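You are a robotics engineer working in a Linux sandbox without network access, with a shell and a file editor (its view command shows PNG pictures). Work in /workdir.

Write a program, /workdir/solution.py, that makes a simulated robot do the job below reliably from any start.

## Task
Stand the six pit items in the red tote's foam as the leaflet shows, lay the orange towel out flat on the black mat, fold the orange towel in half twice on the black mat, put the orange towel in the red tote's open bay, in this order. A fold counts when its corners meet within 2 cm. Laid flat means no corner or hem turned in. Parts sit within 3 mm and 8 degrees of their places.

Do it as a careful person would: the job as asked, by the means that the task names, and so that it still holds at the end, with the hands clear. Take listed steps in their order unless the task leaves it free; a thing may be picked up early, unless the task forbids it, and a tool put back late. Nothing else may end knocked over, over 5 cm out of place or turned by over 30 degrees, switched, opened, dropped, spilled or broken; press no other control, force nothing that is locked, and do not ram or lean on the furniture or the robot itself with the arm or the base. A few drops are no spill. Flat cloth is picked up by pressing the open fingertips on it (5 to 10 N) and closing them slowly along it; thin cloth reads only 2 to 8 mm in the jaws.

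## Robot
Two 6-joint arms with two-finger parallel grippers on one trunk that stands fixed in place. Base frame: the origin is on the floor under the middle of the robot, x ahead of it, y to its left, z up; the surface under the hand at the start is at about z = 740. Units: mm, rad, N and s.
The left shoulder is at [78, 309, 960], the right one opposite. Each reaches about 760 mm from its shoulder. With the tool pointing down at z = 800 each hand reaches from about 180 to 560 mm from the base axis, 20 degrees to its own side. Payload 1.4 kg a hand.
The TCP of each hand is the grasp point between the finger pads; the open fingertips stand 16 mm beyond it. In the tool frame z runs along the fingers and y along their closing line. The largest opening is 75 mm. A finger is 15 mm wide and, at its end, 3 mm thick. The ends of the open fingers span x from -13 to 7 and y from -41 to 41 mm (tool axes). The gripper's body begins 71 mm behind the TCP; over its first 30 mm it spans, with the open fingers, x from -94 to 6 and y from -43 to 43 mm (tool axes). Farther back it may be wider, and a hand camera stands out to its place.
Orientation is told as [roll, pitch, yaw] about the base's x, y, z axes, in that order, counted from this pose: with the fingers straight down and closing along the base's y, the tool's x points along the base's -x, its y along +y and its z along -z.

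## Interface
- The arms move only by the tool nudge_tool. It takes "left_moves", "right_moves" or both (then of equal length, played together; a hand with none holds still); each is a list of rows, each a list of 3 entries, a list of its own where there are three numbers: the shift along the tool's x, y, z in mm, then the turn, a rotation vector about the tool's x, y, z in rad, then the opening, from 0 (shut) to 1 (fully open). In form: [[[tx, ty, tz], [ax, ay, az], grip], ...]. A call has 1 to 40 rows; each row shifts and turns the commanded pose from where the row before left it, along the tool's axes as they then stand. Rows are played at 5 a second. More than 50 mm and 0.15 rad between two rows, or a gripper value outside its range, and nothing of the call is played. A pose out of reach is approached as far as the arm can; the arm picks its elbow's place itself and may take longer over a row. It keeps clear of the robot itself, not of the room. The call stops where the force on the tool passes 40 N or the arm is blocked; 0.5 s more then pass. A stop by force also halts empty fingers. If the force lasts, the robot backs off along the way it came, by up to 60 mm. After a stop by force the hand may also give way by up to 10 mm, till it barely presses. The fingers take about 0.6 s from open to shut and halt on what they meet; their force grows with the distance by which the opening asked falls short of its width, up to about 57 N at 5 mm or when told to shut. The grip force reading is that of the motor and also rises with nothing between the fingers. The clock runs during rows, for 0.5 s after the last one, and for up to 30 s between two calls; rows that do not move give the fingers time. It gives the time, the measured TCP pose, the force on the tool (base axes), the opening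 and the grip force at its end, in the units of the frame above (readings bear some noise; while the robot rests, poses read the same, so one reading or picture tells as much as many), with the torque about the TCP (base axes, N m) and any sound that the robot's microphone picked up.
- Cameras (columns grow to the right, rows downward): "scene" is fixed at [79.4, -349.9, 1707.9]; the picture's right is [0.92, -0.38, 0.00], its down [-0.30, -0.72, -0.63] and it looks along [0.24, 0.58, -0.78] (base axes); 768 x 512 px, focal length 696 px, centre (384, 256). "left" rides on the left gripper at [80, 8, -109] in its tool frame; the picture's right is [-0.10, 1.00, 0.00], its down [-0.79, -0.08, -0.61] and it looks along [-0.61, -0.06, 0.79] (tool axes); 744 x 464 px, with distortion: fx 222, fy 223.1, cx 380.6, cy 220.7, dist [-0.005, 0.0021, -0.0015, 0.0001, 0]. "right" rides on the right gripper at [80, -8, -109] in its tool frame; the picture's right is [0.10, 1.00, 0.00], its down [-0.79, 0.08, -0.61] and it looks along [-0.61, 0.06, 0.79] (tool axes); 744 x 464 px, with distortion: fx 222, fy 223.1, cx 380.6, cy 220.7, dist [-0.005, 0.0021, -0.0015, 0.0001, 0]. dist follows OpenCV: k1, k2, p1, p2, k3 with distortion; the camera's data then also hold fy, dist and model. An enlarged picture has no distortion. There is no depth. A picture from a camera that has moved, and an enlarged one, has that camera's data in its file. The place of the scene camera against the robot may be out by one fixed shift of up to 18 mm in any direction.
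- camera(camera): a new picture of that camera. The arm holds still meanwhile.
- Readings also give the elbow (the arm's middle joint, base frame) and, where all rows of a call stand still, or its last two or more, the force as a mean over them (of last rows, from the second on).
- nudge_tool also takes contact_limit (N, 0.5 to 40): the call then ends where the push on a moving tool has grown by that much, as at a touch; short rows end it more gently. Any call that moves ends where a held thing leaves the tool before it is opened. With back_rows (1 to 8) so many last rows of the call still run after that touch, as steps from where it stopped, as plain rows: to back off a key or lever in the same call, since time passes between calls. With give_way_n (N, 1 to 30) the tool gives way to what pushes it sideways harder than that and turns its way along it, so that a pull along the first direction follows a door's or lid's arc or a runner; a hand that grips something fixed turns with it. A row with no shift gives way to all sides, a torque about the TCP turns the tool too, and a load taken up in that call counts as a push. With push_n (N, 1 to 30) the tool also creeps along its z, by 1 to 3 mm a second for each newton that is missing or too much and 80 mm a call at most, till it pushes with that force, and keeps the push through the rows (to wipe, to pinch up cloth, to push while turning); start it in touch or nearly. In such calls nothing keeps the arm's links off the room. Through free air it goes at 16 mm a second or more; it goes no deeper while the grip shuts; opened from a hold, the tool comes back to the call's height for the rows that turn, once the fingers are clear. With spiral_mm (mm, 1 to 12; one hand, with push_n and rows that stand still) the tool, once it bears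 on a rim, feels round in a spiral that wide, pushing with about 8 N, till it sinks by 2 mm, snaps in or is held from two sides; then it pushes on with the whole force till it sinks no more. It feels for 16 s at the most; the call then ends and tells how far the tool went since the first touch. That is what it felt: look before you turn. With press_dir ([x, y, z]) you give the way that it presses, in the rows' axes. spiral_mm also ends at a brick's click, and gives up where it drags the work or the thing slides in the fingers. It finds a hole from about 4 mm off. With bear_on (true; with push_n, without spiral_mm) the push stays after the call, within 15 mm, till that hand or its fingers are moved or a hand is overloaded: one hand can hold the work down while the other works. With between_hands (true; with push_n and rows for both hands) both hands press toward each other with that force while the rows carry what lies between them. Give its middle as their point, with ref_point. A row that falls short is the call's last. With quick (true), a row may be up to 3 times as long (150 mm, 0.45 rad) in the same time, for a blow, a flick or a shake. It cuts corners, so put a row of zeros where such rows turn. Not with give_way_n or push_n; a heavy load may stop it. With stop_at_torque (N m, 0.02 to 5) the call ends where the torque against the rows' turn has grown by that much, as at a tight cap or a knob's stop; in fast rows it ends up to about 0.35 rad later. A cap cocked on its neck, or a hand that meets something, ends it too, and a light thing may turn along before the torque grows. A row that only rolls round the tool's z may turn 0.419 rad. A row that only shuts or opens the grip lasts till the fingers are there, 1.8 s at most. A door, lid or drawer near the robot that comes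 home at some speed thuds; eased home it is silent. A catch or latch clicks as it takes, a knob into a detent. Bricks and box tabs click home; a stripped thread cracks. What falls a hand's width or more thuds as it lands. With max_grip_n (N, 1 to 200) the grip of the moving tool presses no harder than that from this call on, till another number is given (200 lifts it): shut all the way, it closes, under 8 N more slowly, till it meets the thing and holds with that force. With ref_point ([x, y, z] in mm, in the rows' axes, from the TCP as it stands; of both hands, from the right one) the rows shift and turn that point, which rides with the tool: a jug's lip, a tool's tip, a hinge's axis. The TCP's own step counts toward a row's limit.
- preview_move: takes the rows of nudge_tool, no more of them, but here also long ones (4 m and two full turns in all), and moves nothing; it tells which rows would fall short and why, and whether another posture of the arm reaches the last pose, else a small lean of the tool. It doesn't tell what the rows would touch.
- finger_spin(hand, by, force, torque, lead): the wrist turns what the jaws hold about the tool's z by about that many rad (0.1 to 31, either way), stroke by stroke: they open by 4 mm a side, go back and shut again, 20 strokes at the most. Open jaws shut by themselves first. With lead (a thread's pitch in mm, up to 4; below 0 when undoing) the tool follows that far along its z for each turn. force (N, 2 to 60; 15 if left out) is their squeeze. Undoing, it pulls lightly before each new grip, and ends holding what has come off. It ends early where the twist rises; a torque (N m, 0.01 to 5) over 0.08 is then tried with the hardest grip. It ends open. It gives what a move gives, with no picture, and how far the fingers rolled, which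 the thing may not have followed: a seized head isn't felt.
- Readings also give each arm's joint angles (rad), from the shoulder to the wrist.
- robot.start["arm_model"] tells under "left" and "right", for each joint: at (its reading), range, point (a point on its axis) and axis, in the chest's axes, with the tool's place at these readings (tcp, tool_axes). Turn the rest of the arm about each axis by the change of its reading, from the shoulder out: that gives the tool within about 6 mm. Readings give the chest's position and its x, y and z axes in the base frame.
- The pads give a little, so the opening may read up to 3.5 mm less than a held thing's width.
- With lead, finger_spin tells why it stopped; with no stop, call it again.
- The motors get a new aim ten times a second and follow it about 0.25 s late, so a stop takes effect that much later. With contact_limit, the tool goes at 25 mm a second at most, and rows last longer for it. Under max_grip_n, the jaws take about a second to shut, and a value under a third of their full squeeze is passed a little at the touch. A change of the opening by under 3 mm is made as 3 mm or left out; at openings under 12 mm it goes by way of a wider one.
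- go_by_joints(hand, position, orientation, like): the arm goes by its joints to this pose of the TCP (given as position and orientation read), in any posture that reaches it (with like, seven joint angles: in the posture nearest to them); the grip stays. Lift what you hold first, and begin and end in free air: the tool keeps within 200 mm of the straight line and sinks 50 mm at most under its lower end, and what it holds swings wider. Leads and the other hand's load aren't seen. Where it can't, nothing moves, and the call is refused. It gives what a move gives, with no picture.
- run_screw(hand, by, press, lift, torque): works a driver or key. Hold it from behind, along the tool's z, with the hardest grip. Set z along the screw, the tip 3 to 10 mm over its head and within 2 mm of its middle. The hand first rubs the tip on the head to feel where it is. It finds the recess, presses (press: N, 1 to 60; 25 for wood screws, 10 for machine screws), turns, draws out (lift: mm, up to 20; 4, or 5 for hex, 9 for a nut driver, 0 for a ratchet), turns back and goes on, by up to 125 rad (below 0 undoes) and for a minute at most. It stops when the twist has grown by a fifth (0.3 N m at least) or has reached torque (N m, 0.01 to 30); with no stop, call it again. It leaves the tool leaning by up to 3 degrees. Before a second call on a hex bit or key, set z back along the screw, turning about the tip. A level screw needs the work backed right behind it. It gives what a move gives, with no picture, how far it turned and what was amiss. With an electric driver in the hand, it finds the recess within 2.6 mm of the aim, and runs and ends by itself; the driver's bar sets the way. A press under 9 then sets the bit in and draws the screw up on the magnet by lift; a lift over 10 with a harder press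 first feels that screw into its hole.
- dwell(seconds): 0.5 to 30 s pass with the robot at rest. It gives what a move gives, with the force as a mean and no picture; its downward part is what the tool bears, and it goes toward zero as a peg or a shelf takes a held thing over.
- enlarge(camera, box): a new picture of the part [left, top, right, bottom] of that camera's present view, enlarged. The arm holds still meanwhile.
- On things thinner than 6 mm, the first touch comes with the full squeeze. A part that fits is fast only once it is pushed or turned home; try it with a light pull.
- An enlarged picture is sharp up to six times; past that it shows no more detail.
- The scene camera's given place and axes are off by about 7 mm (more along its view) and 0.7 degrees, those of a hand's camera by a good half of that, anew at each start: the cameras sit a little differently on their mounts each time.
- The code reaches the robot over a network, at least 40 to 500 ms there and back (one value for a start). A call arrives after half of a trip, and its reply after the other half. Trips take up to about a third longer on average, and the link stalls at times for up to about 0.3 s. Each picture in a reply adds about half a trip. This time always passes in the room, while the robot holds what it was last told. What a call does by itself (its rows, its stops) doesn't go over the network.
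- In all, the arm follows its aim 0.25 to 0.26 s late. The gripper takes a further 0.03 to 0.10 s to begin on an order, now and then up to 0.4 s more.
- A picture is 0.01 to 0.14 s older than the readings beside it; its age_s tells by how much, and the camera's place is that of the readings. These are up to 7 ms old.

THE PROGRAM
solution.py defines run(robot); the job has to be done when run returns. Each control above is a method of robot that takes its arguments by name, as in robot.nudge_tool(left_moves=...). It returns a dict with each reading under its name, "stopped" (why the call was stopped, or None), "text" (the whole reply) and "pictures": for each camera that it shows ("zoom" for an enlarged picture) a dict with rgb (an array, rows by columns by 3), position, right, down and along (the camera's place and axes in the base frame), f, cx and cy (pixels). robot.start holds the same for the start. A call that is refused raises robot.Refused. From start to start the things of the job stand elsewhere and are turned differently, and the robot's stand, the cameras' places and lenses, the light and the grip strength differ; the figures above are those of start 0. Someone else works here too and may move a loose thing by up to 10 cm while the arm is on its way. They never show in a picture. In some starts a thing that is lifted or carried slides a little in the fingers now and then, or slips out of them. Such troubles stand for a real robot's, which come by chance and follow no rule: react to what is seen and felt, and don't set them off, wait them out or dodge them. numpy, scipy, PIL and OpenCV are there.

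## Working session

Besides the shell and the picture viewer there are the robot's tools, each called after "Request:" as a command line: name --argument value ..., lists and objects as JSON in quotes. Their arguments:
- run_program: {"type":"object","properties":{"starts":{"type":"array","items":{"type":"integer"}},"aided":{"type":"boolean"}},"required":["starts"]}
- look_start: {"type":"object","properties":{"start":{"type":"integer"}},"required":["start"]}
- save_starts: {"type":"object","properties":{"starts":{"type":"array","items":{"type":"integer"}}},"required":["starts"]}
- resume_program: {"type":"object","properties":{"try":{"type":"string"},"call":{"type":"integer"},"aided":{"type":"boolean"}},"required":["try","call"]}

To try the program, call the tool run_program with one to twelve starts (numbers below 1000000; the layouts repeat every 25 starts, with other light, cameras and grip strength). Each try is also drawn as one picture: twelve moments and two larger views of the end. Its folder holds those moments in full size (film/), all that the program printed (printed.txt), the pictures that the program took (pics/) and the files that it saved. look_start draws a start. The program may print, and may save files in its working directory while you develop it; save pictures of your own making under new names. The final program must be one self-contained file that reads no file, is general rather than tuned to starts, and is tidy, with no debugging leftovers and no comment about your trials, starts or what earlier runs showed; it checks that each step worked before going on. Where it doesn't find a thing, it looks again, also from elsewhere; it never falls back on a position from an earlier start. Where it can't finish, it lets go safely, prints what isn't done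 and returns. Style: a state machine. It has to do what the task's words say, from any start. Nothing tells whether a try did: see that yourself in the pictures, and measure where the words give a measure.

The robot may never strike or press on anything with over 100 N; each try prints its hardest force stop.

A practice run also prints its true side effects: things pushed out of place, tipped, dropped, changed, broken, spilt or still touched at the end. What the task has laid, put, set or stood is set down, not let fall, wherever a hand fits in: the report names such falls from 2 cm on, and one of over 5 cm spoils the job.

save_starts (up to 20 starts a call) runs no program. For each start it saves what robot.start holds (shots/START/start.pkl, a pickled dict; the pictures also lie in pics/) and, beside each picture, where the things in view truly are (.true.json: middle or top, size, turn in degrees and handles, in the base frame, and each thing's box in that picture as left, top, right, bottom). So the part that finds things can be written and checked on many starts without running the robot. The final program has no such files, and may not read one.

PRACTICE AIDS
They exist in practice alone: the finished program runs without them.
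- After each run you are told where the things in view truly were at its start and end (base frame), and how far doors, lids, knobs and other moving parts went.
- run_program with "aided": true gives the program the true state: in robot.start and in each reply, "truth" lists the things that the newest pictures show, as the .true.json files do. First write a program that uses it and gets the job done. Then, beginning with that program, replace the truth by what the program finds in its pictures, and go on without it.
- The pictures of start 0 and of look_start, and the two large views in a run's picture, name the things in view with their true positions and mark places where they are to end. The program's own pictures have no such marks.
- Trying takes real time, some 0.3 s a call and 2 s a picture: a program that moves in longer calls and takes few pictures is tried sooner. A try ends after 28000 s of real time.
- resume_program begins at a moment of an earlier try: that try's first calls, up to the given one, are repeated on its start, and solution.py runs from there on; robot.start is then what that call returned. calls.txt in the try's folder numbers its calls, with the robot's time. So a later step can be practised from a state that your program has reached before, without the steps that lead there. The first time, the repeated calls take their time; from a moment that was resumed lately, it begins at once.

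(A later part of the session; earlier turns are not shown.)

Request:
run_program --starts '[25,26,31,38,45,28,43,39]' --aided true

```text
start 25: the program ran to its end; ended at 536 s after 350 calls; force stops 0; side effects: none; picture: runs/074_start25/film.png
truly, at the start (base frame, mm): yellow oil bottle middle [277.0, 306.0, 781.0], turned 70.0 degrees; blue cleaner bottle middle [281.0, 365.0, 778.0], turned -3.0 degrees; clear wheel tube middle [353.0, 208.0, 766.0], turned -60.0 degrees; green battery tin middle [374.0, 275.0, 759.0], turned 177.0 degrees; purple step gauge middle [484.0, 342.0, 756.0], turned -124.0 degrees; pink grease pot middle [277.0, 222.0, 759.0], turned 105.0 degrees; orange towel middle [374.0, 511.0, 767.0], its own corners [[292.0, 547.0, 745.0], [392.0, 441.0, 745.0], [311.0, 493.0, 765.0], [467.0, 610.0, 750.0]], 22% lying open; black mat top [385.0, 410.0, 742.0], turned -90.0 degrees; red tote's open bay top [422.0, 20.0, 744.0], turned -90.0 degrees; red tote middle [375.0, 20.0, 754.0], turned -90.0 degrees; black motor box middle [290.0, -220.0, 758.0], turned 7.0 degrees; shipping label middle [458.0, -255.0, 815.0], turned -90.0 degrees; yellow wheel box middle [298.0, -295.0, 755.0], turned -4.0 degrees; label feeder middle [496.0, -255.0, 777.0], turned -90.0 degrees; white shell box middle [345.0, -380.0, 774.0], turned 0.0 degrees
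truly, at the end (base frame, mm): yellow oil bottle middle [255.0, 113.0, 793.0], turned 58.0 degrees; clear wheel tube middle [256.0, 9.0, 778.0], turned -104.0 degrees; orange towel middle [318.0, 378.0, 767.0], its own corners [[377.0, 252.0, 745.0], [249.0, 447.0, 745.0], [299.0, 427.0, 745.0], [365.0, 387.0, 745.0]], 21% lying open; red tote's open bay top [423.0, 21.0, 744.0], turned -90.0 degrees
truly, parts that move: brown carton left bottom flap turns from 90 (shut) to 0 (open) degrees: 0 at the start, 0 to 0 on the way, 0 at the end; brown carton front bottom flap turns from 90 (shut) to 0 (open) degrees: 0 at the start, 0 to 0 on the way, 0 at the end; brown carton left wall turns from 90 (shut) to 0 (open) degrees: 2 at the start, 2 to 2 on the way, 2 at the end
Setback: the towel shows no corner where one is needed.
Setback: the towel shows no corner where one is needed.
Setback: the towel shows no corner where one is needed.
Setback: the towel shows no corner where one is needed.
Setback: the towel shows no corner where one is needed.
Setback: the towel shows no corner where one is needed.
Setback: the right arm fell short (out of reach).
Setback: the right arm fell short (out of reach).
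Setback: the right arm fell short (out of reach).
Setback: the right arm fell short (out of reach).
Setback: the right arm fell short (out of reach).
Setback: the right arm fell short (out of reach).
Setback: the right arm fell short (out of reach).
Setback: the right arm fell short (out of reach).
Setback: the right arm fell short (out of reach).
Setback: the right arm fell short (out of reach).
Setback: the right arm fell short (out of reach).
Setback: the right arm fell short (out of reach).
Setback: the right arm fell short (out of reach).
Setback: the right arm fell short (out of reach).
Not done: lay the towel flat; fold the towel; fold the towel again; put the towel in the bay.
real 685 s

start 26: the program ran to its end; ended at 656 s after 425 calls; force stops 0; side effects: none; picture: runs/074_start26/film.png
truly, at the start (base frame, mm): yellow oil bottle middle [413.0, 93.0, 781.0], turned 48.0 degrees; blue cleaner bottle middle [525.0, 49.0, 778.0], turned -31.0 degrees; clear wheel tube middle [455.0, 0.0, 766.0], turned -134.0 degrees; green battery tin middle [492.0, 180.0, 759.0], turned -11.0 degrees; purple step gauge middle [408.0, 18.0, 756.0], turned -91.0 degrees; pink grease pot middle [289.0, 36.0, 759.0], turned -20.0 degrees; orange towel middle [433.0, 266.0, 767.0], its own corners [[349.0, 308.0, 745.0], [451.0, 195.0, 745.0], [368.0, 248.0, 761.0], [529.0, 362.0, 749.0]], 22% lying open; black mat top [435.0, 160.0, 742.0], turned -90.0 degrees; red tote's open bay top [471.0, -230.0, 744.0], turned -90.0 degrees; black motor box middle [340.0, -470.0, 758.0], turned 7.0 degrees; yellow wheel box middle [348.0, -545.0, 755.0], turned -4.0 degrees; shipping label middle [508.0, -505.0, 815.0], turned -90.0 degrees; red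 tote middle [425.0, -230.0, 754.0], turned -90.0 degrees; white shell box middle [395.0, -630.0, 774.0], turned 0.0 degrees; label feeder middle [546.0, -505.0, 777.0], turned -90.0 degrees; brown carton left bottom flap middle [345.0, -775.0, 748.0], turned to 0.0 degrees (shut 90.0, open 0.0)
truly, at the end (base frame, mm): yellow oil bottle middle [307.0, -137.0, 793.0], turned 109.0 degrees; blue cleaner bottle middle [307.0, -188.0, 790.0], turned -61.0 degrees; clear wheel tube middle [308.0, -241.0, 778.0], turned -164.0 degrees; green battery tin middle [306.0, -307.0, 771.0], turned 90.0 degrees; purple step gauge middle [349.0, -195.0, 768.0], turned -90.0 degrees; pink grease pot middle [348.0, -290.0, 771.0], turned -80.0 degrees; orange towel middle [466.0, -224.0, 756.0], its own corners [[401.0, -124.0, 766.0], [397.0, -135.0, 752.0], [399.0, -132.0, 747.0], [400.0, -143.0, 771.0]], 26% lying open; black mat top [435.0, 160.0, 742.0], turned -90.0 degrees; red tote's open bay top [474.0, -230.0, 744.0], turned -90.0 degrees; red tote middle [427.0, -230.0, 754.0], turned -90.0 degrees; shipping label middle [508.0, -505.0, 815.0], turned -90.0 degrees; label feeder middle [546.0, -505.0, 777.0], turned -90.0 degrees; yellow wheel box middle [348.0, -545.0, 755.0], turned -4.0 degrees; pit kit leaflet middle [790.0, -152.0, 873.0], turned -96.0 degrees; white shell box middle [395.0, -630.0, 774.0], turned 0.0 degrees
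truly, parts that move: brown carton left bottom flap turns from 90 (shut) to 0 (open) degrees: 0 at the start, 0 to 0 on the way, 0 at the end
The pit kit is packed.
real 898 s

start 31: the program ran to its end; ended at 1465 s after 933 calls; force stops 0; side effects: none; picture: runs/074_start31/film.png
truly, at the start (base frame, mm): yellow oil bottle middle [468.0, -137.0, 781.0], turned 44.0 degrees; blue cleaner bottle middle [479.0, -77.0, 778.0], turned -105.0 degrees; clear wheel tube middle [402.0, -82.0, 766.0], turned -17.0 degrees; green battery tin middle [443.0, -27.0, 759.0], turned -45.0 degrees; purple step gauge middle [341.0, -36.0, 756.0], turned 45.0 degrees; pink grease pot middle [556.0, -104.0, 759.0], turned -19.0 degrees; orange towel middle [626.0, 98.0, 767.0], its own corners [[593.0, 181.0, 745.0], [589.0, 35.0, 745.0], [568.0, 129.0, 765.0], [761.0, 102.0, 750.0]], 22% lying open; black mat top [562.0, 18.0, 742.0], turned -135.0 degrees; red tote's open bay top [312.0, -284.0, 744.0], turned -135.0 degrees; red tote middle [279.0, -251.0, 754.0], turned -135.0 degrees; pit kit leaflet middle [575.0, -389.0, 873.0], turned -131.0 degrees; shipping label middle [144.0, -504.0, 815.0], turned -135.0 degrees
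truly, at the end (base frame, mm): yellow oil bottle middle [286.0, -117.0, 793.0], turned 165.0 degrees; blue cleaner bottle middle [251.0, -153.0, 790.0], turned -15.0 degrees; clear wheel tube middle [213.0, -191.0, 778.0], turned -49.0 degrees; green battery tin middle [167.0, -238.0, 771.0], turned 45.0 degrees; purple step gauge middle [275.0, -187.0, 768.0], turned -135.0 degrees; pink grease pot middle [209.0, -255.0, 771.0], turned 101.0 degrees; orange towel middle [501.0, 16.0, 748.0], its own corners [[483.0, 241.0, 744.0], [349.0, -122.0, 753.0], [406.0, -107.0, 745.0], [708.0, 120.0, 745.0]], 76% lying open; black mat top [562.0, 18.0, 742.0], turned -135.0 degrees; red tote middle [306.0, -268.0, 754.0], turned -135.0 degrees; pit kit leaflet middle [575.0, -389.0, 873.0], turned -131.0 degrees
Setback: the towel shows no corner where one is needed.
Not done: lay the towel flat; fold the towel; fold the towel again; put the towel in the bay.
real 2730 s

start 38: the program ran to its end; ended at 1590 s after 909 calls; force stops 0; side effects: none; picture: runs/074_start38/film.png
truly, at the start (base frame, mm): yellow oil bottle middle [401.0, -118.0, 781.0], turned -67.0 degrees; blue cleaner bottle middle [475.0, -156.0, 778.0], turned -69.0 degrees; clear wheel tube middle [430.0, -251.0, 766.0], turned -56.0 degrees; green battery tin middle [634.0, -163.0, 759.0], turned -132.0 degrees; purple step gauge middle [498.0, -80.0, 756.0], turned 131.0 degrees; pink grease pot middle [486.0, -276.0, 759.0], turned 135.0 degrees; orange towel middle [626.0, -44.0, 767.0], its own corners [[593.0, 39.0, 745.0], [589.0, -106.0, 745.0], [568.0, -13.0, 765.0], [761.0, -40.0, 750.0]], 22% lying open; black mat top [562.0, -124.0, 742.0], turned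 -135.0 degrees; red tote's open bay top [312.0, -425.0, 744.0], turned -135.0 degrees; red tote middle [279.0, -392.0, 754.0], turned -135.0 degrees
truly, at the end (base frame, mm): yellow oil bottle middle [289.0, -254.0, 793.0], turned -85.0 degrees; blue cleaner bottle middle [253.0, -289.0, 790.0], turned -85.0 degrees; clear wheel tube middle [214.0, -326.0, 778.0], turned -26.0 degrees; green battery tin middle [167.0, -373.0, 771.0], turned -136.0 degrees; pink grease pot middle [209.0, -390.0, 771.0], turned 133.0 degrees; orange towel middle [471.0, -104.0, 750.0], its own corners [[270.0, -177.0, 748.0], [552.0, 98.0, 745.0], [638.0, -9.0, 751.0], [327.0, -154.0, 750.0]], 62% lying open; black mat top [562.0, -124.0, 742.0], turned -135.0 degrees; red tote's open bay top [340.0, -438.0, 744.0], turned -136.0 degrees; red tote middle [307.0, -404.0, 754.0], turned -136.0 degrees
truly, parts that move: second window handle turns from 0 (shut) to 90 (open) degrees: 0 at the start, 0 to 0 on the way, 0 at the end
Setback: the right arm fell short (stopped in row 6 (right hand): the held thing left the tool; the commanded pose is now the measured one).
Setback: the left arm fell short (out of reach).
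Setback: the left arm fell short (stopped in row 13 (left hand): the arm was blocked (arm near the other arm); the commanded pose is now the measured 
Setback: the left arm fell short (out of reach).
Setback: the left arm fell short (out of reach).
Setback: the left arm fell short (stopped in row 1 (left hand): the arm was blocked (arm near the other arm); the commanded pose is now the measured o
Setback: the towel shows no corner where one is needed.
Setback: the towel shows no corner where one is needed.
Not done: lay the towel flat; fold the towel; fold the towel again; put the towel in the bay.
real 2719 s

start 45: the program ran to its end; ended at 277 s after 170 calls; force stops 0; side effects: none; picture: runs/074_start45/film.png
truly, at the start (base frame, mm): yellow oil bottle middle [543.0, -394.0, 781.0], turned -125.0 degrees; blue cleaner bottle middle [449.0, -311.0, 778.0], turned -6.0 degrees; clear wheel tube middle [299.0, -308.0, 766.0], turned 149.0 degrees; green battery tin middle [365.0, -380.0, 759.0], turned -121.0 degrees; purple step gauge middle [352.0, -235.0, 756.0], turned -132.0 degrees; pink grease pot middle [437.0, -438.0, 759.0], turned 127.0 degrees; orange towel middle [524.0, -179.0, 767.0], its own corners [[483.0, -95.0, 745.0], [493.0, -245.0, 745.0], [463.0, -153.0, 766.0], [659.0, -166.0, 754.0]], 22% lying open; red tote's open bay top [242.0, -567.0, 744.0], turned -135.0 degrees; red tote middle [209.0, -534.0, 754.0], turned -135.0 degrees; black motor box middle [-21.0, -643.0, 758.0], turned -38.0 degrees; shipping label middle [73.0, -787.0, 815.0], turned -135.0 degrees; label feeder middle [100.0, -814.0, 777.0], turned -135.0 degrees; yellow wheel box middle [-68.0, -702.0, 755.0], turned -49.0 degrees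; white shell box middle [-95.0, -796.0, 774.0], turned -45.0 degrees; pit kit leaflet middle [559.0, -622.0, 873.0], turned -144.0 degrees
truly, at the end (base frame, mm): yellow oil bottle middle [218.0, -391.0, 793.0], turned 145.0 degrees; blue cleaner bottle middle [449.0, -311.0, 778.0], turned -6.0 degrees; clear wheel tube middle [146.0, -465.0, 778.0], turned 59.0 degrees; green battery tin middle [101.0, -513.0, 771.0], turned 46.0 degrees; purple step gauge middle [210.0, -460.0, 768.0], turned -134.0 degrees; pink grease pot middle [143.0, -529.0, 771.0], turned 68.0 degrees; orange towel middle [524.0, -179.0, 767.0], its own corners [[483.0, -95.0, 745.0], [493.0, -245.0, 745.0], [463.0, -153.0, 766.0], [659.0, -166.0, 754.0]], 22% lying open; black mat top [491.0, -265.0, 742.0], turned -135.0 degrees; red tote's open bay top [275.0, -573.0, 744.0], turned -134.0 degrees; red tote middle [241.0, -540.0, 754.0], turned -134.0 degrees; black motor box middle [-21.0, -643.0, 758.0], turned -38.0 degrees; shipping label middle [73.0, -787.0, 815.0], turned -135.0 degrees; label feeder middle [100.0, -814.0, 777.0], turned -135.0 degrees; yellow wheel box middle [-68.0, -702.0, 755.0], turned -49.0 degrees; pit kit leaflet middle [559.0, -622.0, 873.0], turned -144.0 degrees; white shell box middle [-95.0, -796.0, 774.0], turned -45.0 degrees
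Setback: no grasp takes the blue cleaner bottle to its pocket.
Setback: no grasp takes the blue cleaner bottle to its pocket.
Setback: no grasp takes the blue cleaner bottle to its pocket.
Setback: no grasp takes the blue cleaner bottle to its pocket.
Setback: no grasp takes the blue cleaner bottle to its pocket.
Setback: no grasp takes the blue cleaner bottle to its pocket.
Setback: no grasp takes the blue cleaner bottle to its pocket.
Setback: no grasp takes the blue cleaner bottle to its pocket.
Setback: no grasp takes the blue cleaner bottle to its pocket.
Setback: no grasp takes the blue cleaner bottle to its pocket.
Setback: no grasp takes the blue cleaner bottle to its pocket.
Setback: no grasp takes the blue cleaner bottle to its pocket.
Not done: stand the blue cleaner bottle in the foam; lay the towel flat; fold the towel; fold the towel again; put the towel in the bay.
real 309 s

start 28: the program ran to its end; ended at 1589 s after 905 calls; force stops 1, the hardest at 40 N; side effects: none; picture: runs/074_start28/film.png
truly, at the start (base frame, mm): yellow oil bottle middle [509.0, 101.0, 781.0], turned -39.0 degrees; blue cleaner bottle middle [441.0, 123.0, 778.0], turned 15.0 degrees; clear wheel tube middle [567.0, 47.0, 766.0], turned -61.0 degrees; green battery tin middle [308.0, 168.0, 759.0], turned 118.0 degrees; purple step gauge middle [334.0, -5.0, 756.0], turned 116.0 degrees; pink grease pot middle [354.0, 104.0, 759.0], turned -4.0 degrees; orange towel middle [467.0, 226.0, 769.0], its own corners [[385.0, 270.0, 745.0], [477.0, 152.0, 745.0], [413.0, 222.0, 804.0], [565.0, 315.0, 745.0]], 21% lying open; black mat top [435.0, 160.0, 742.0], turned -90.0 degrees; red tote's open bay top [471.0, -230.0, 744.0], turned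 -90.0 degrees; red tote middle [425.0, -230.0, 754.0], turned -90.0 degrees
truly, at the end (base frame, mm): yellow oil bottle middle [307.0, -140.0, 793.0], turned -24.0 degrees; blue cleaner bottle middle [306.0, -191.0, 790.0], turned 147.0 degrees; clear wheel tube middle [307.0, -245.0, 778.0], turned -91.0 degrees; green battery tin middle [307.0, -310.0, 771.0], turned -90.0 degrees; purple step gauge middle [348.0, -198.0, 768.0], turned -90.0 degrees; pink grease pot middle [349.0, -293.0, 771.0], turned -47.0 degrees; orange towel middle [399.0, 162.0, 747.0], its own corners [[471.0, 361.0, 745.0], [500.0, -30.0, 745.0], [324.0, -24.0, 756.0], [316.0, 350.0, 749.0]], 76% lying open; black mat top [435.0, 160.0, 742.0], turned -90.0 degrees; red tote's open bay top [474.0, -232.0, 744.0], turned -90.0 degrees; red tote middle [427.0, -233.0, 754.0], turned -90.0 degrees; pit kit leaflet middle [739.0, -164.0, 873.0], turned -87.0 degrees
truly, parts that move: second window handle turns from 0 (shut) to 90 (open) degrees: 0 at the start, 0 to 0 on the way, 0 at the end
Not done: lay the towel flat; fold the towel; fold the towel again; put the towel in the bay.
real 2722 s

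start 43: the program ran to its end; ended at 1754 s after 887 calls; force stops 0; side effects: none; picture: runs/074_start43/film.png
truly, at the start (base frame, mm): yellow oil bottle middle [546.0, 124.0, 781.0], turned -89.0 degrees; blue cleaner bottle middle [463.0, 18.0, 778.0], turned -94.0 degrees; clear wheel tube middle [488.0, 121.0, 766.0], turned 49.0 degrees; green battery tin middle [644.0, -18.0, 759.0], turned 145.0 degrees; purple step gauge middle [416.0, 96.0, 756.0], turned -122.0 degrees; pink grease pot middle [536.0, 44.0, 759.0], turned 158.0 degrees; orange towel middle [472.0, 264.0, 767.0], its own corners [[390.0, 308.0, 745.0], [486.0, 192.0, 745.0], [407.0, 249.0, 768.0], [571.0, 355.0, 749.0]], 22% lying open; black mat top [535.0, 160.0, 742.0], turned -90.0 degrees; red tote's open bay top [571.0, -230.0, 744.0], turned -90.0 degrees; red tote middle [525.0, -230.0, 754.0], turned -90.0 degrees; second window handle middle [294.0, 579.0, 1277.0], turned to 0.0 degrees (shut 0.0, open 90.0)
truly, at the end (base frame, mm): yellow oil bottle middle [405.0, -129.0, 793.0], turned 90.0 degrees; blue cleaner bottle middle [405.0, -180.0, 790.0], turned 143.0 degrees; clear wheel tube middle [405.0, -233.0, 778.0], turned 20.0 degrees; green battery tin middle [404.0, -299.0, 771.0], turned 89.0 degrees; purple step gauge middle [447.0, -187.0, 768.0], turned -90.0 degrees; pink grease pot middle [447.0, -281.0, 771.0], turned 139.0 degrees; orange towel middle [492.0, 156.0, 745.0], its own corners [[348.0, -35.0, 745.0], [375.0, 359.0, 754.0], [642.0, 336.0, 745.0], [622.0, -43.0, 745.0]], 99% lying open; black mat top [535.0, 160.0, 742.0], turned -90.0 degrees; red tote's open bay top [571.0, -223.0, 744.0], turned -90.0 degrees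; red tote middle [524.0, -222.0, 754.0], turned -90.0 degrees
truly, parts that move: second window handle turns from 0 (shut) to 90 (open) degrees: 0 at the start, 0 to 0 on the way, 0 at the end
Setback: the yellow oil bottle is not seated.
Not done: lay the towel flat; fold the towel; fold the towel again; put the towel in the bay.
real 2724 s

start 39: the program ran to its end; ended at 1578 s after 912 calls; force stops 0; side effects: none; picture: runs/074_start39/film.png
truly, at the start (base frame, mm): yellow oil bottle middle [531.0, 49.0, 781.0], turned 57.0 degrees; blue cleaner bottle middle [443.0, 7.0, 778.0], turned 1.0 degrees; clear wheel tube middle [421.0, 168.0, 766.0], turned 63.0 degrees; green battery tin middle [557.0, 152.0, 759.0], turned -42.0 degrees; purple step gauge middle [338.0, 11.0, 756.0], turned 28.0 degrees; pink grease pot middle [446.0, 85.0, 759.0], turned -35.0 degrees; orange towel middle [488.0, 307.0, 767.0], its own corners [[401.0, 343.0, 745.0], [510.0, 238.0, 745.0], [424.0, 279.0, 765.0], [575.0, 411.0, 750.0]], 22% lying open; black mat top [485.0, 210.0, 742.0], turned -90.0 degrees; red tote's open bay top [521.0, -180.0, 744.0], turned -90.0 degrees; red tote middle [475.0, -180.0, 754.0], turned -90.0 degrees
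truly, at the end (base frame, mm): yellow oil bottle middle [355.0, -88.0, 793.0], turned -125.0 degrees; blue cleaner bottle middle [356.0, -137.0, 790.0], turned -13.0 degrees; clear wheel tube middle [355.0, -192.0, 778.0], turned 19.0 degrees; green battery tin middle [354.0, -257.0, 771.0], turned -91.0 degrees; purple step gauge middle [397.0, -144.0, 768.0], turned -90.0 degrees; pink grease pot middle [396.0, -240.0, 771.0], turned -62.0 degrees; orange towel middle [440.0, 79.0, 766.0], its own corners [[410.0, 33.0, 745.0], [450.0, -6.0, 771.0], [554.0, 152.0, 753.0], [494.0, 67.0, 745.0]], 22% lying open; black mat top [485.0, 210.0, 742.0], turned -90.0 degrees; red tote's open bay top [521.0, -180.0, 744.0], turned -90.0 degrees
Not done: lay the towel flat; fold the towel; fold the towel again; put the towel in the bay.
real 2718 s
```

```bash
cd /workdir; ls; ls dev 2>/dev/null | head -100; wc -l src/*.py dev/src/*.py 2>/dev/null
```

```text
dev
old
pics
runs
shots
solution.py
src
start0
L
T
X
__pycache__
base.py
build.py
bundle0.py
c_data.py
c_show.py
corn.pkl
crop.py
e1.py
e10.py
e11.py
e12.py
e13.py
e14.py
e15.py
e2.py
e3.py
e4.py
e5.py
e6.py
e7.py
e8.py
e9.py
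e_.py
ed.py
errm.py
fing.py
full.py
fx.py
geo0.py
h_.py
harness.py
kin0.py
lib.py
mont.py
off.py
plot.py
room.py
seq.py
show.py
summ.py
t1.py
t_coarse.py
t_col.py
t_find.py
t_flip.py
t_heap.py
t_hull.py
t_item.py
t_or.py
t_plan.py
t_seat.py
t_shape.py
t_shape2.py
t_sp.py
t_x.py
top.py
trk.pkl
trk0.py
trk2.pkl
ttrace.py
tw.py
    19 src/00_head.py
   181 src/10_arm.py
   178 src/20_picture.py
   290 src/25_station.py
   462 src/30_rig.py
   225 src/35_finding.py
   413 src/40_items.py
   365 src/45_cloth.py
   209 src/50_towel.py
   163 src/55_folding.py
    62 src/90_main.py
  2567 total
```

```bash
cd /workdir; cat src/00_head.py src/10_arm.py src/20_picture.py
```

```text
"""Packs the pit kit: six items into the tote's foam, then the towel, flattened and folded twice.

Lengths are in mm, angles in rad. The world frame lies on the middle of the mat's top: x across the
mat toward the leaflet, y along it away from the tote, z up. The readings of the arms are off by
degrees, so every picture is matched against the mat's red line, the tote and the fingers, and a
Kalman filter learns from this where the hands and cameras truly are.
"""
import itertools
from collections import Counter
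from dataclasses import dataclass, replace

import cv2
import numpy as np
from scipy.ndimage import gaussian_filter1d, maximum_filter1d
from scipy.spatial.transform import Rotation


class StepFailed(Exception):
    """A step did not work; the state machine decides whether to try it again."""
# ---------------------------------------------------------------- poses and the arms' geometry

HANDS = ("left", "right")
SIDE = {"left": 1, "right": -1}
OTHER = {"left": "right", "right": "left"}
FULL_OPENING = 75.0
FINGERTIP = 16.0
UP = np.array([0.0, 0.0, 1.0])
TOOL_DOWN = np.diag([-1.0, 1.0, -1.0])
UPPER_ARM, FOREARM, WRIST_LINK = 264.0, np.array([-60.0, 0.0, 245.0]), 74.0
WRIST_TO_TCP = np.array([44.0, 0.0, 166.3])
ELBOW_STRAIGHT = np.arctan2(60, 245)
JOINT_LOW = np.array([-2.583, -1.536, ELBOW_STRAIGHT + 0.2, -1.536, 0.3, -2.059])
JOINT_HIGH = np.array([3.019, 2.059, 2.8, 1.536, 2.84, 2.059])
JOINT_STIFFNESS = np.array([80.0, 80, 80, 10, 10, 10])      # N m for each rad


def turn_about(axis, angle):
    """Rotation matrices about one coordinate axis; the angle may be an array."""
    angle = np.asarray(angle, float)
    i, j = (axis + 1) % 3, (axis + 2) % 3
    turn = np.zeros(angle.shape + (3, 3))
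    turn[..., axis, axis] = 1
    turn[..., i, i] = turn[..., j, j] = np.cos(angle)
    turn[..., j, i] = np.sin(angle)
    turn[..., i, j] = -np.sin(angle)
    return turn


def from_rotvec(vector):
    return Rotation.from_rotvec(vector).as_matrix()


def to_rotvec(matrix):
    return Rotation.from_matrix(matrix).as_rotvec()


def wrap(angle):
    return (angle + np.pi) % (2 * np.pi) - np.pi


def length(vectors):
    return np.linalg.norm(vectors, axis=-1)


def unit(vectors):
    return vectors / (np.linalg.norm(vectors, axis=-1, keepdims=True) + 1e-9)


def heading(vector):
    return np.arctan2(vector[..., 1], vector[..., 0])


def at_height(points, z):
    points = np.asarray(points, float)
    return np.stack(np.broadcast_arrays(points[..., 0], points[..., 1], z), -1)


def pose(place, turn=np.eye(3)):
    """4x4 poses from places and rotation matrices, broadcast against each other."""
    place = np.asarray(place, float)
    out = np.zeros(np.broadcast_shapes(place.shape[:-1], turn.shape[:-2]) + (4, 4))
    out[..., :3, :3], out[..., :3, 3], out[..., 3, 3] = turn, place, 1
    return out


def flat_pose(x, y, yaw, z=0.0):
    return pose(np.stack(np.broadcast_arrays(x, y, z), -1), turn_about(2, yaw))


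def inverse(frame):
    return np.linalg.inv(frame)


def carry(frame, points):
    """Points (rows) given in a frame, or in each of many frames, told outside it."""
    return points @ np.swapaxes(frame[..., :3, :3], -1, -2) + frame[..., None, :3, 3]


def shifted(frame, by):
    return pose(frame[..., :3, 3] + by, frame[..., :3, :3])


def twisted(frame, twist):
    """The frame turned about its own origin by twist[:3] and shifted by twist[3:6]."""
    return pose(frame[:3, 3] + twist[3:6], from_rotvec(twist[:3]) @ frame[:3, :3])


def twist_between(a, b):
    return np.r_[to_rotvec(b[:3, :3] @ a[:3, :3].T), b[:3, 3] - a[:3, 3]]


def tool_turn(azimuth, lean, roll=0.0):
    """Fingers down with the camera behind them, leaning out toward the azimuth, then rolled."""
    return turn_about(2, azimuth) @ turn_about(1, -np.asarray(lean)) @ TOOL_DOWN @ turn_about(2, roll)


def arm_root(hand):
    return np.array([60.0, 300.0 * SIDE[hand], 960.0])


def link_frames(hand, q):
    """Base-frame poses of the six links and the tool; q may hold many postures."""
    s = SIDE[hand]
    q = np.moveaxis(q, -1, 0)
    steps = [pose(arm_root(hand), turn_about(2, -s * q[0])),
             pose([20, 0, 0], turn_about(1, q[1])),
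             pose([0, 0, UPPER_ARM], turn_about(1, q[2])),
             pose(FOREARM, turn_about(1, q[3])),
             pose([0, 0, WRIST_LINK], turn_about(0, s * (np.pi / 2 - q[4]))),
             pose([0, 0, 0], turn_about(2, -s * q[5])),
             pose(WRIST_TO_TCP)]
    return list(itertools.accumulate(steps, np.matmul))


def solve_joints(hand, tool):
    """Joint angles for base-frame tool poses, and how far they stay from the joints' ends."""
    s = SIDE[hand]
    wrist = tool[..., :3, 3] - tool[..., :3, :3] @ WRIST_TO_TCP - arm_root(hand)
    azimuth = heading(wrist)
    turn = turn_about(2, -azimuth) @ tool[..., :3, :3]
    pitch = np.arctan2(turn[..., 0, 2], turn[..., 2, 2])
    out = length(wrist[..., :2]) - 20 - WRIST_LINK * np.sin(pitch)
    up = wrist[..., 2] - WRIST_LINK * np.cos(pitch)
    fore = length(FOREARM)
    cosine = (out ** 2 + up ** 2 - UPPER_ARM ** 2 - fore ** 2) / (2 * UPPER_ARM * fore)
    bend = np.arccos(np.clip(cosine, -1, 1))
    shoulder = np.arctan2(out, up) - np.arctan2(fore * np.sin(bend), UPPER_ARM + fore * np.cos(bend))
    elbow = bend + ELBOW_STRAIGHT
    q = np.stack([-s * azimuth, shoulder, elbow, wrap(pitch - shoulder - elbow),
                  np.pi / 2 + s * np.arcsin(np.clip(turn[..., 1, 2], -1, 1)),
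                  -s * np.arctan2(turn[..., 1, 0], turn[..., 1, 1])], -1)
    margin = np.minimum(q - JOINT_LOW, JOINT_HIGH - q).min(-1) - np.maximum(cosine - 1, 0)
    return q, np.minimum(margin, shoulder_gap(hand, tool) / 100)


def pressing_aims(hand, tool, forces):
    """Base-frame aims at which the soft joints press the fingertips straight down where they are."""
    q = solve_joints(hand, tool)[0]
    heights = carry(link_frames(hand, q + 1e-3 * np.eye(7, 6))[6], FINGERTIP * UP[None])[:, 0, 2]
    return link_frames(hand, q - np.outer(forces, heights[:6] - heights[6]) / JOINT_STIFFNESS)[6]


def shoulder_gap(hand, tool):
    """The room between the hand's camera and its own shoulder, for base-frame tool poses."""
    return length((carry(tool, np.array([[88.0, 0, -120]]))[..., 0, :] - arm_root(hand))[..., :2]) - 62


def camera_mount(hand):
    s = SIDE[hand]
    return pose([80.1, 7.8 * s, -109.4], turn_about(2, np.pi / 2 + 0.0974 * s) @ turn_about(0, -0.6589))


# Sections of a finger: tool z, x of its front, x of its back, thickness.
FINGER_SECTIONS = [(16, 3.5, -6.3, 1.5), (11, 6.5, -11, 2), (0, 6.5, -21, 4), (-15, 6.5, -35, 6.6),
                   (-30, 6.5, -49, 13), (-46, 6.5, -62, 20), (-66, 6.5, -72, 24)]
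BODY_CORNERS = np.array([*itertools.product(np.linspace(6, -94, 6), np.linspace(-45, 45, 5), [-68]),
                         *itertools.product((6, -44, -94), (-45, 0, 45), [-101])])
HAND_BALLS = np.array([(-44, 0, -125, 36), (-44, 0, -170, 40), (88, 0, -120, 20), (50, 0, -140, 12),
                       (15, 0, -140, 12)], float)


def finger_points(opening, side):
    return np.array([(x, side * (opening / 2 + y), z) for z, front, back, thick in FINGER_SECTIONS
                     for x in (front, (front + back) / 2, back) for y in (0, thick)])


def hand_balls(opening):
    """Points and radii, in the tool frame, that stand for the gripper and its camera."""
    points = np.vstack([finger_points(opening, 1), finger_points(opening, -1), BODY_CORNERS])
    return np.vstack([points, HAND_BALLS[:, :3]]), np.r_[np.clip(-points[:, 2] / 14, 0, 5), HAND_BALLS[:, 3] + 5]


def arm_balls(hand, q):
    """Base-frame points and radii that stand for the arm from its shoulder to its wrist."""
    frames = link_frames(hand, q)
    share = np.linspace(0, 1, 6)[:, None]
    points = np.concatenate([carry(frames[1], share * [0, 0, UPPER_ARM]),
                             carry(frames[2], share * [0, 0, FOREARM[2]] + [FOREARM[0], 0, 0]),
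                             carry(frames[3], np.array([(-45.0, 0, 30), (-60.0, 0, WRIST_LINK)]))], -2)
    return points, np.full(points.shape[-2], 45.0)
# ---------------------------------------------------------------- pictures and edge fitting

class Picture:
    """A camera's picture with its lens, its pose in the world and the pixels the robot hides."""

    def __init__(self, data, camera):
        self.camera = camera
        self.rgb = np.asarray(data["rgb"], np.float32)
        self.size = np.array(self.rgb.shape[1::-1])
        self.focal = np.array([data["f"], data.get("fy", data["f"])])
        self.centre = np.array([data["cx"], data["cy"]]) - 0.5
        self.dist = np.asarray(data.get("dist", np.zeros(5)))
        axes = np.column_stack([data["right"], data["down"], data["along"]])
        self.stated = pose(data["position"], from_rotvec(to_rotvec(axes)))
        self.frame = self.stated
        self.hidden = np.zeros(self.rgb.shape[:2], np.uint8)
        self.covered = self.orange = None
        self.locked, self.merit = False, 0.0
        r, g, b = cv2.split(self.rgb)
        self.grey = (r + g + b) / 3
        self.red = r - np.maximum(g, b) - 1.5 * np.maximum(g - b - 0.1 * g, 0)

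    @property
    def eye(self):
        return self.frame[:3, 3]

    def depth(self, points):
        return (points - self.eye) @ self.frame[:3, 2]

    def distort(self, xy):
        x, y = xy[..., 0], xy[..., 1]
        k1, k2, p1, p2 = self.dist[:4]
        r2 = np.minimum(x * x + y * y, 6)
        k = 1 + r2 * (k1 + r2 * k2)
        return np.stack([x * k + 2 * p1 * x * y + p2 * (r2 + 2 * x * x),
                         y * k + p1 * (r2 + 2 * y * y) + 2 * p2 * x * y], -1)

    def project(self, points, frame=None):
        frame = self.frame if frame is None else frame
        local = (points - frame[:3, 3]) @ frame[:3, :3]
        depth = np.maximum(local[..., 2], length(local[..., :2]) / 8 + 1e-6)
        return self.distort(local[..., :2] / depth[..., None]) * self.focal + self.centre

    def rays(self, pixels):
        xy = (pixels - self.centre) / self.focal
        return unit(at_height(2 * xy - self.distort(xy), 1.0)) @ self.frame[:3, :3].T

    def on_plane(self, pixels, z):
        rays = self.rays(pixels)
        return self.eye + rays * ((z - self.eye[2]) / np.minimum(rays[..., 2:], -1e-3))

    def sample(self, image, pixels):
        flat = pixels.reshape(-1, 2).astype(np.float32)
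        rows = np.resize(flat, (len(flat) // 1024 + 1, 1024, 2))
        values = cv2.remap(image, rows, None, cv2.INTER_LINEAR, borderMode=cv2.BORDER_REPLICATE)
        return values.reshape((-1,) + image.shape[2:])[:len(flat)].reshape(pixels.shape[:-1] + image.shape[2:])

    def within(self, pixels, border=3):
        return ((pixels > border) & (pixels < self.size - 1 - border)).all(-1)

    def shows(self, pixels):
        return self.within(pixels) & (self.sample(self.hidden, pixels) == 0)

    def hide_hull(self, points, margin):
        hull = cv2.convexHull(np.int32(self.project(points)))
        width = 2 * margin * self.focal[0] / max(np.median(self.depth(points)), 50)
        cv2.fillConvexPoly(self.hidden, hull, 255)
        cv2.polylines(self.hidden, [hull], True, 255, max(1, int(width)))

    def hide_balls(self, points, radii):
        for pixel, depth, radius in zip(self.project(points), self.depth(points), radii):
            if depth > 2 * radius:
                slant = np.hypot(1, length((pixel - self.centre) / self.focal))
                cv2.circle(self.hidden, np.int32(pixel).tolist(), int(radius * slant * self.focal[0] / depth), 255, -1)

    def profiles(self, image, pixels, normals, steps):
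        """The image across each edge, averaged a little along it."""
        along = np.arange(-2, 3)[:, None] * (normals[:, None, None, ::-1] * [1, -1])
        across = pixels[:, None] + steps[:, None] * normals[:, None]
        return self.sample(image, across[:, :, None] + along).mean(2)


def rise(profiles):
    """Height of the step at each place of profiles that are sampled every half pixel."""
    return 5 * gaussian_filter1d(profiles, 2, axis=1, order=1)


def any_step(picture, pixels, normals, steps):
    return length(rise(picture.profiles(picture.rgb, pixels, normals, steps)))


def image_normals(project, points, tangents, outward):
    """Unit normals of edges in the picture, and pixels per mm along them."""
    pixels = project(points)
    normals = unit(project(points + tangents) - pixels)[:, ::-1] * [1, -1]
    scale = np.sum((project(points + outward) - pixels) * normals, 1)
    return normals * np.where(scale < 0, -1, 1)[:, None], abs(scale)


@dataclass
class Edges:
    """Sample points of a model's edges in one picture."""
    project: object     # change of the parameters -> pixels
    normals: np.ndarray
    respond: object     # pixels, normals, steps -> edge strength at each step
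    noise: object       # pixels


@dataclass
class Fit:
    change: np.ndarray
    cov: np.ndarray
    matched: int = 0
    share: float = 0.0


def search_edges(strength, steps, slope, start, cov):
    """The parameters whose edges best meet the measured strengths, by annealed sampling."""
    rng = np.random.default_rng(0)
    root = np.linalg.cholesky(cov)
    gain = slope @ root
    merit = np.maximum(strength, 0) / (np.maximum(strength, 0) + 20)
    rows = np.arange(len(slope))
    pool = rng.normal(size=(2500, len(cov)))
    slack = steps[-1] / 6
    while True:
        width = max(slack * 2, 1)
        blurred = gaussian_filter1d(maximum_filter1d(merit, int(width) | 1, axis=1), width / 2, axis=1)
        columns = np.clip(np.rint((pool @ gain.T - slope @ start - steps[0]) * 2), 0, len(steps) - 1)
        score = blurred[rows, columns.astype(int)].mean(1) - 0.002 * np.sum(pool ** 2, 1)
        best = pool[np.argsort(-score)[:25]]
        if slack < 1:
            return root @ best[0]
        spread = np.linalg.inv(gain.T @ gain / len(gain) * len(cov) / slack ** 2 + 4 * np.eye(len(cov)))
        jitter = rng.normal(size=(1000, len(cov))) @ np.linalg.cholesky(spread).T
        pool = np.vstack([best, np.repeat(best, 40, 0) + jitter])
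        slack *= 0.72


def nearest_peaks(strength, steps, expected, window):
    """Sub-pixel offset of the best edge near each expected offset, and whether there is one."""
    before, middle, after = strength[:, :-2], strength[:, 1:-1], strength[:, 2:]
    apart = (steps[1:-1] - expected[:, None]) / window[:, None]
    merit = np.where((middle >= before) & (middle > after) & (middle > 7), middle * (1 - apart ** 2), 0)
    pick = np.arange(len(merit)), merit.argmax(1)
    bend = np.minimum(before[pick] - 2 * middle[pick] + after[pick], -1e-6)
    fine = np.clip(0.25 * (before[pick] - after[pick]) / bend, -0.5, 0.5)
    return steps[1:-1][pick[1]] + fine, merit[pick] > 0


def fit_edges(edges_at, cov):
    """Robust fit of a model's edges, under a zero-mean prior on the change of its parameters."""
    change, probe = np.zeros(len(cov)), np.sqrt(np.diag(cov)) * 0.01
    prior = np.linalg.inv(cov)
    for stage in range(3):
        sets = [edges for edges in edges_at(change) if len(edges.normals)]
        if sum(len(edges.normals) for edges in sets) < 12:
            return Fit(np.zeros(len(cov)), cov)
        pixels = [edges.project(change) for edges in sets]
        slope = np.vstack([np.column_stack([np.sum((edges.project(change + d) - at) * edges.normals, 1)
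                                            for d in np.diag(probe)]) for edges, at in zip(sets, pixels)]) / probe
        noise = np.concatenate([np.broadcast_to(edges.noise, len(edges.normals)) for edges in sets])
        doubt = np.percentile(np.sqrt(np.sum(slope @ cov * slope, 1)), 80) if stage == 0 else 0
        reach = int(min(3 * doubt + 5 * np.median(noise), 110))
        steps = np.arange(-reach - 8, reach + 8.1, 0.5)
        strength = np.vstack([edges.respond(at, edges.normals, steps) for edges, at in zip(sets, pixels)])
        strength, steps, start = strength[:, 16:-16], steps[16:-16], change
        if stage == 0:
            change = search_edges(strength, steps, slope, start, cov)
        for window in (4, 3, 3) if stage < 2 else (3, 2, 2):
            found, valid = nearest_peaks(strength, steps, slope @ (change - start), window * noise)
            for _ in range(3):
                miss = (found - slope @ (change - start)) / noise
                weight = valid / noise ** 2 / (1 + (miss / (0.25 * window)) ** 2)
                information = prior + slope.T * weight @ slope
                change = np.linalg.solve(information, slope.T * weight @ (found + slope @ start))
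    matched = valid & (abs(miss) < 0.8)
    return Fit(change, np.linalg.inv(information), int(matched.sum()), float(matched.mean()))
```

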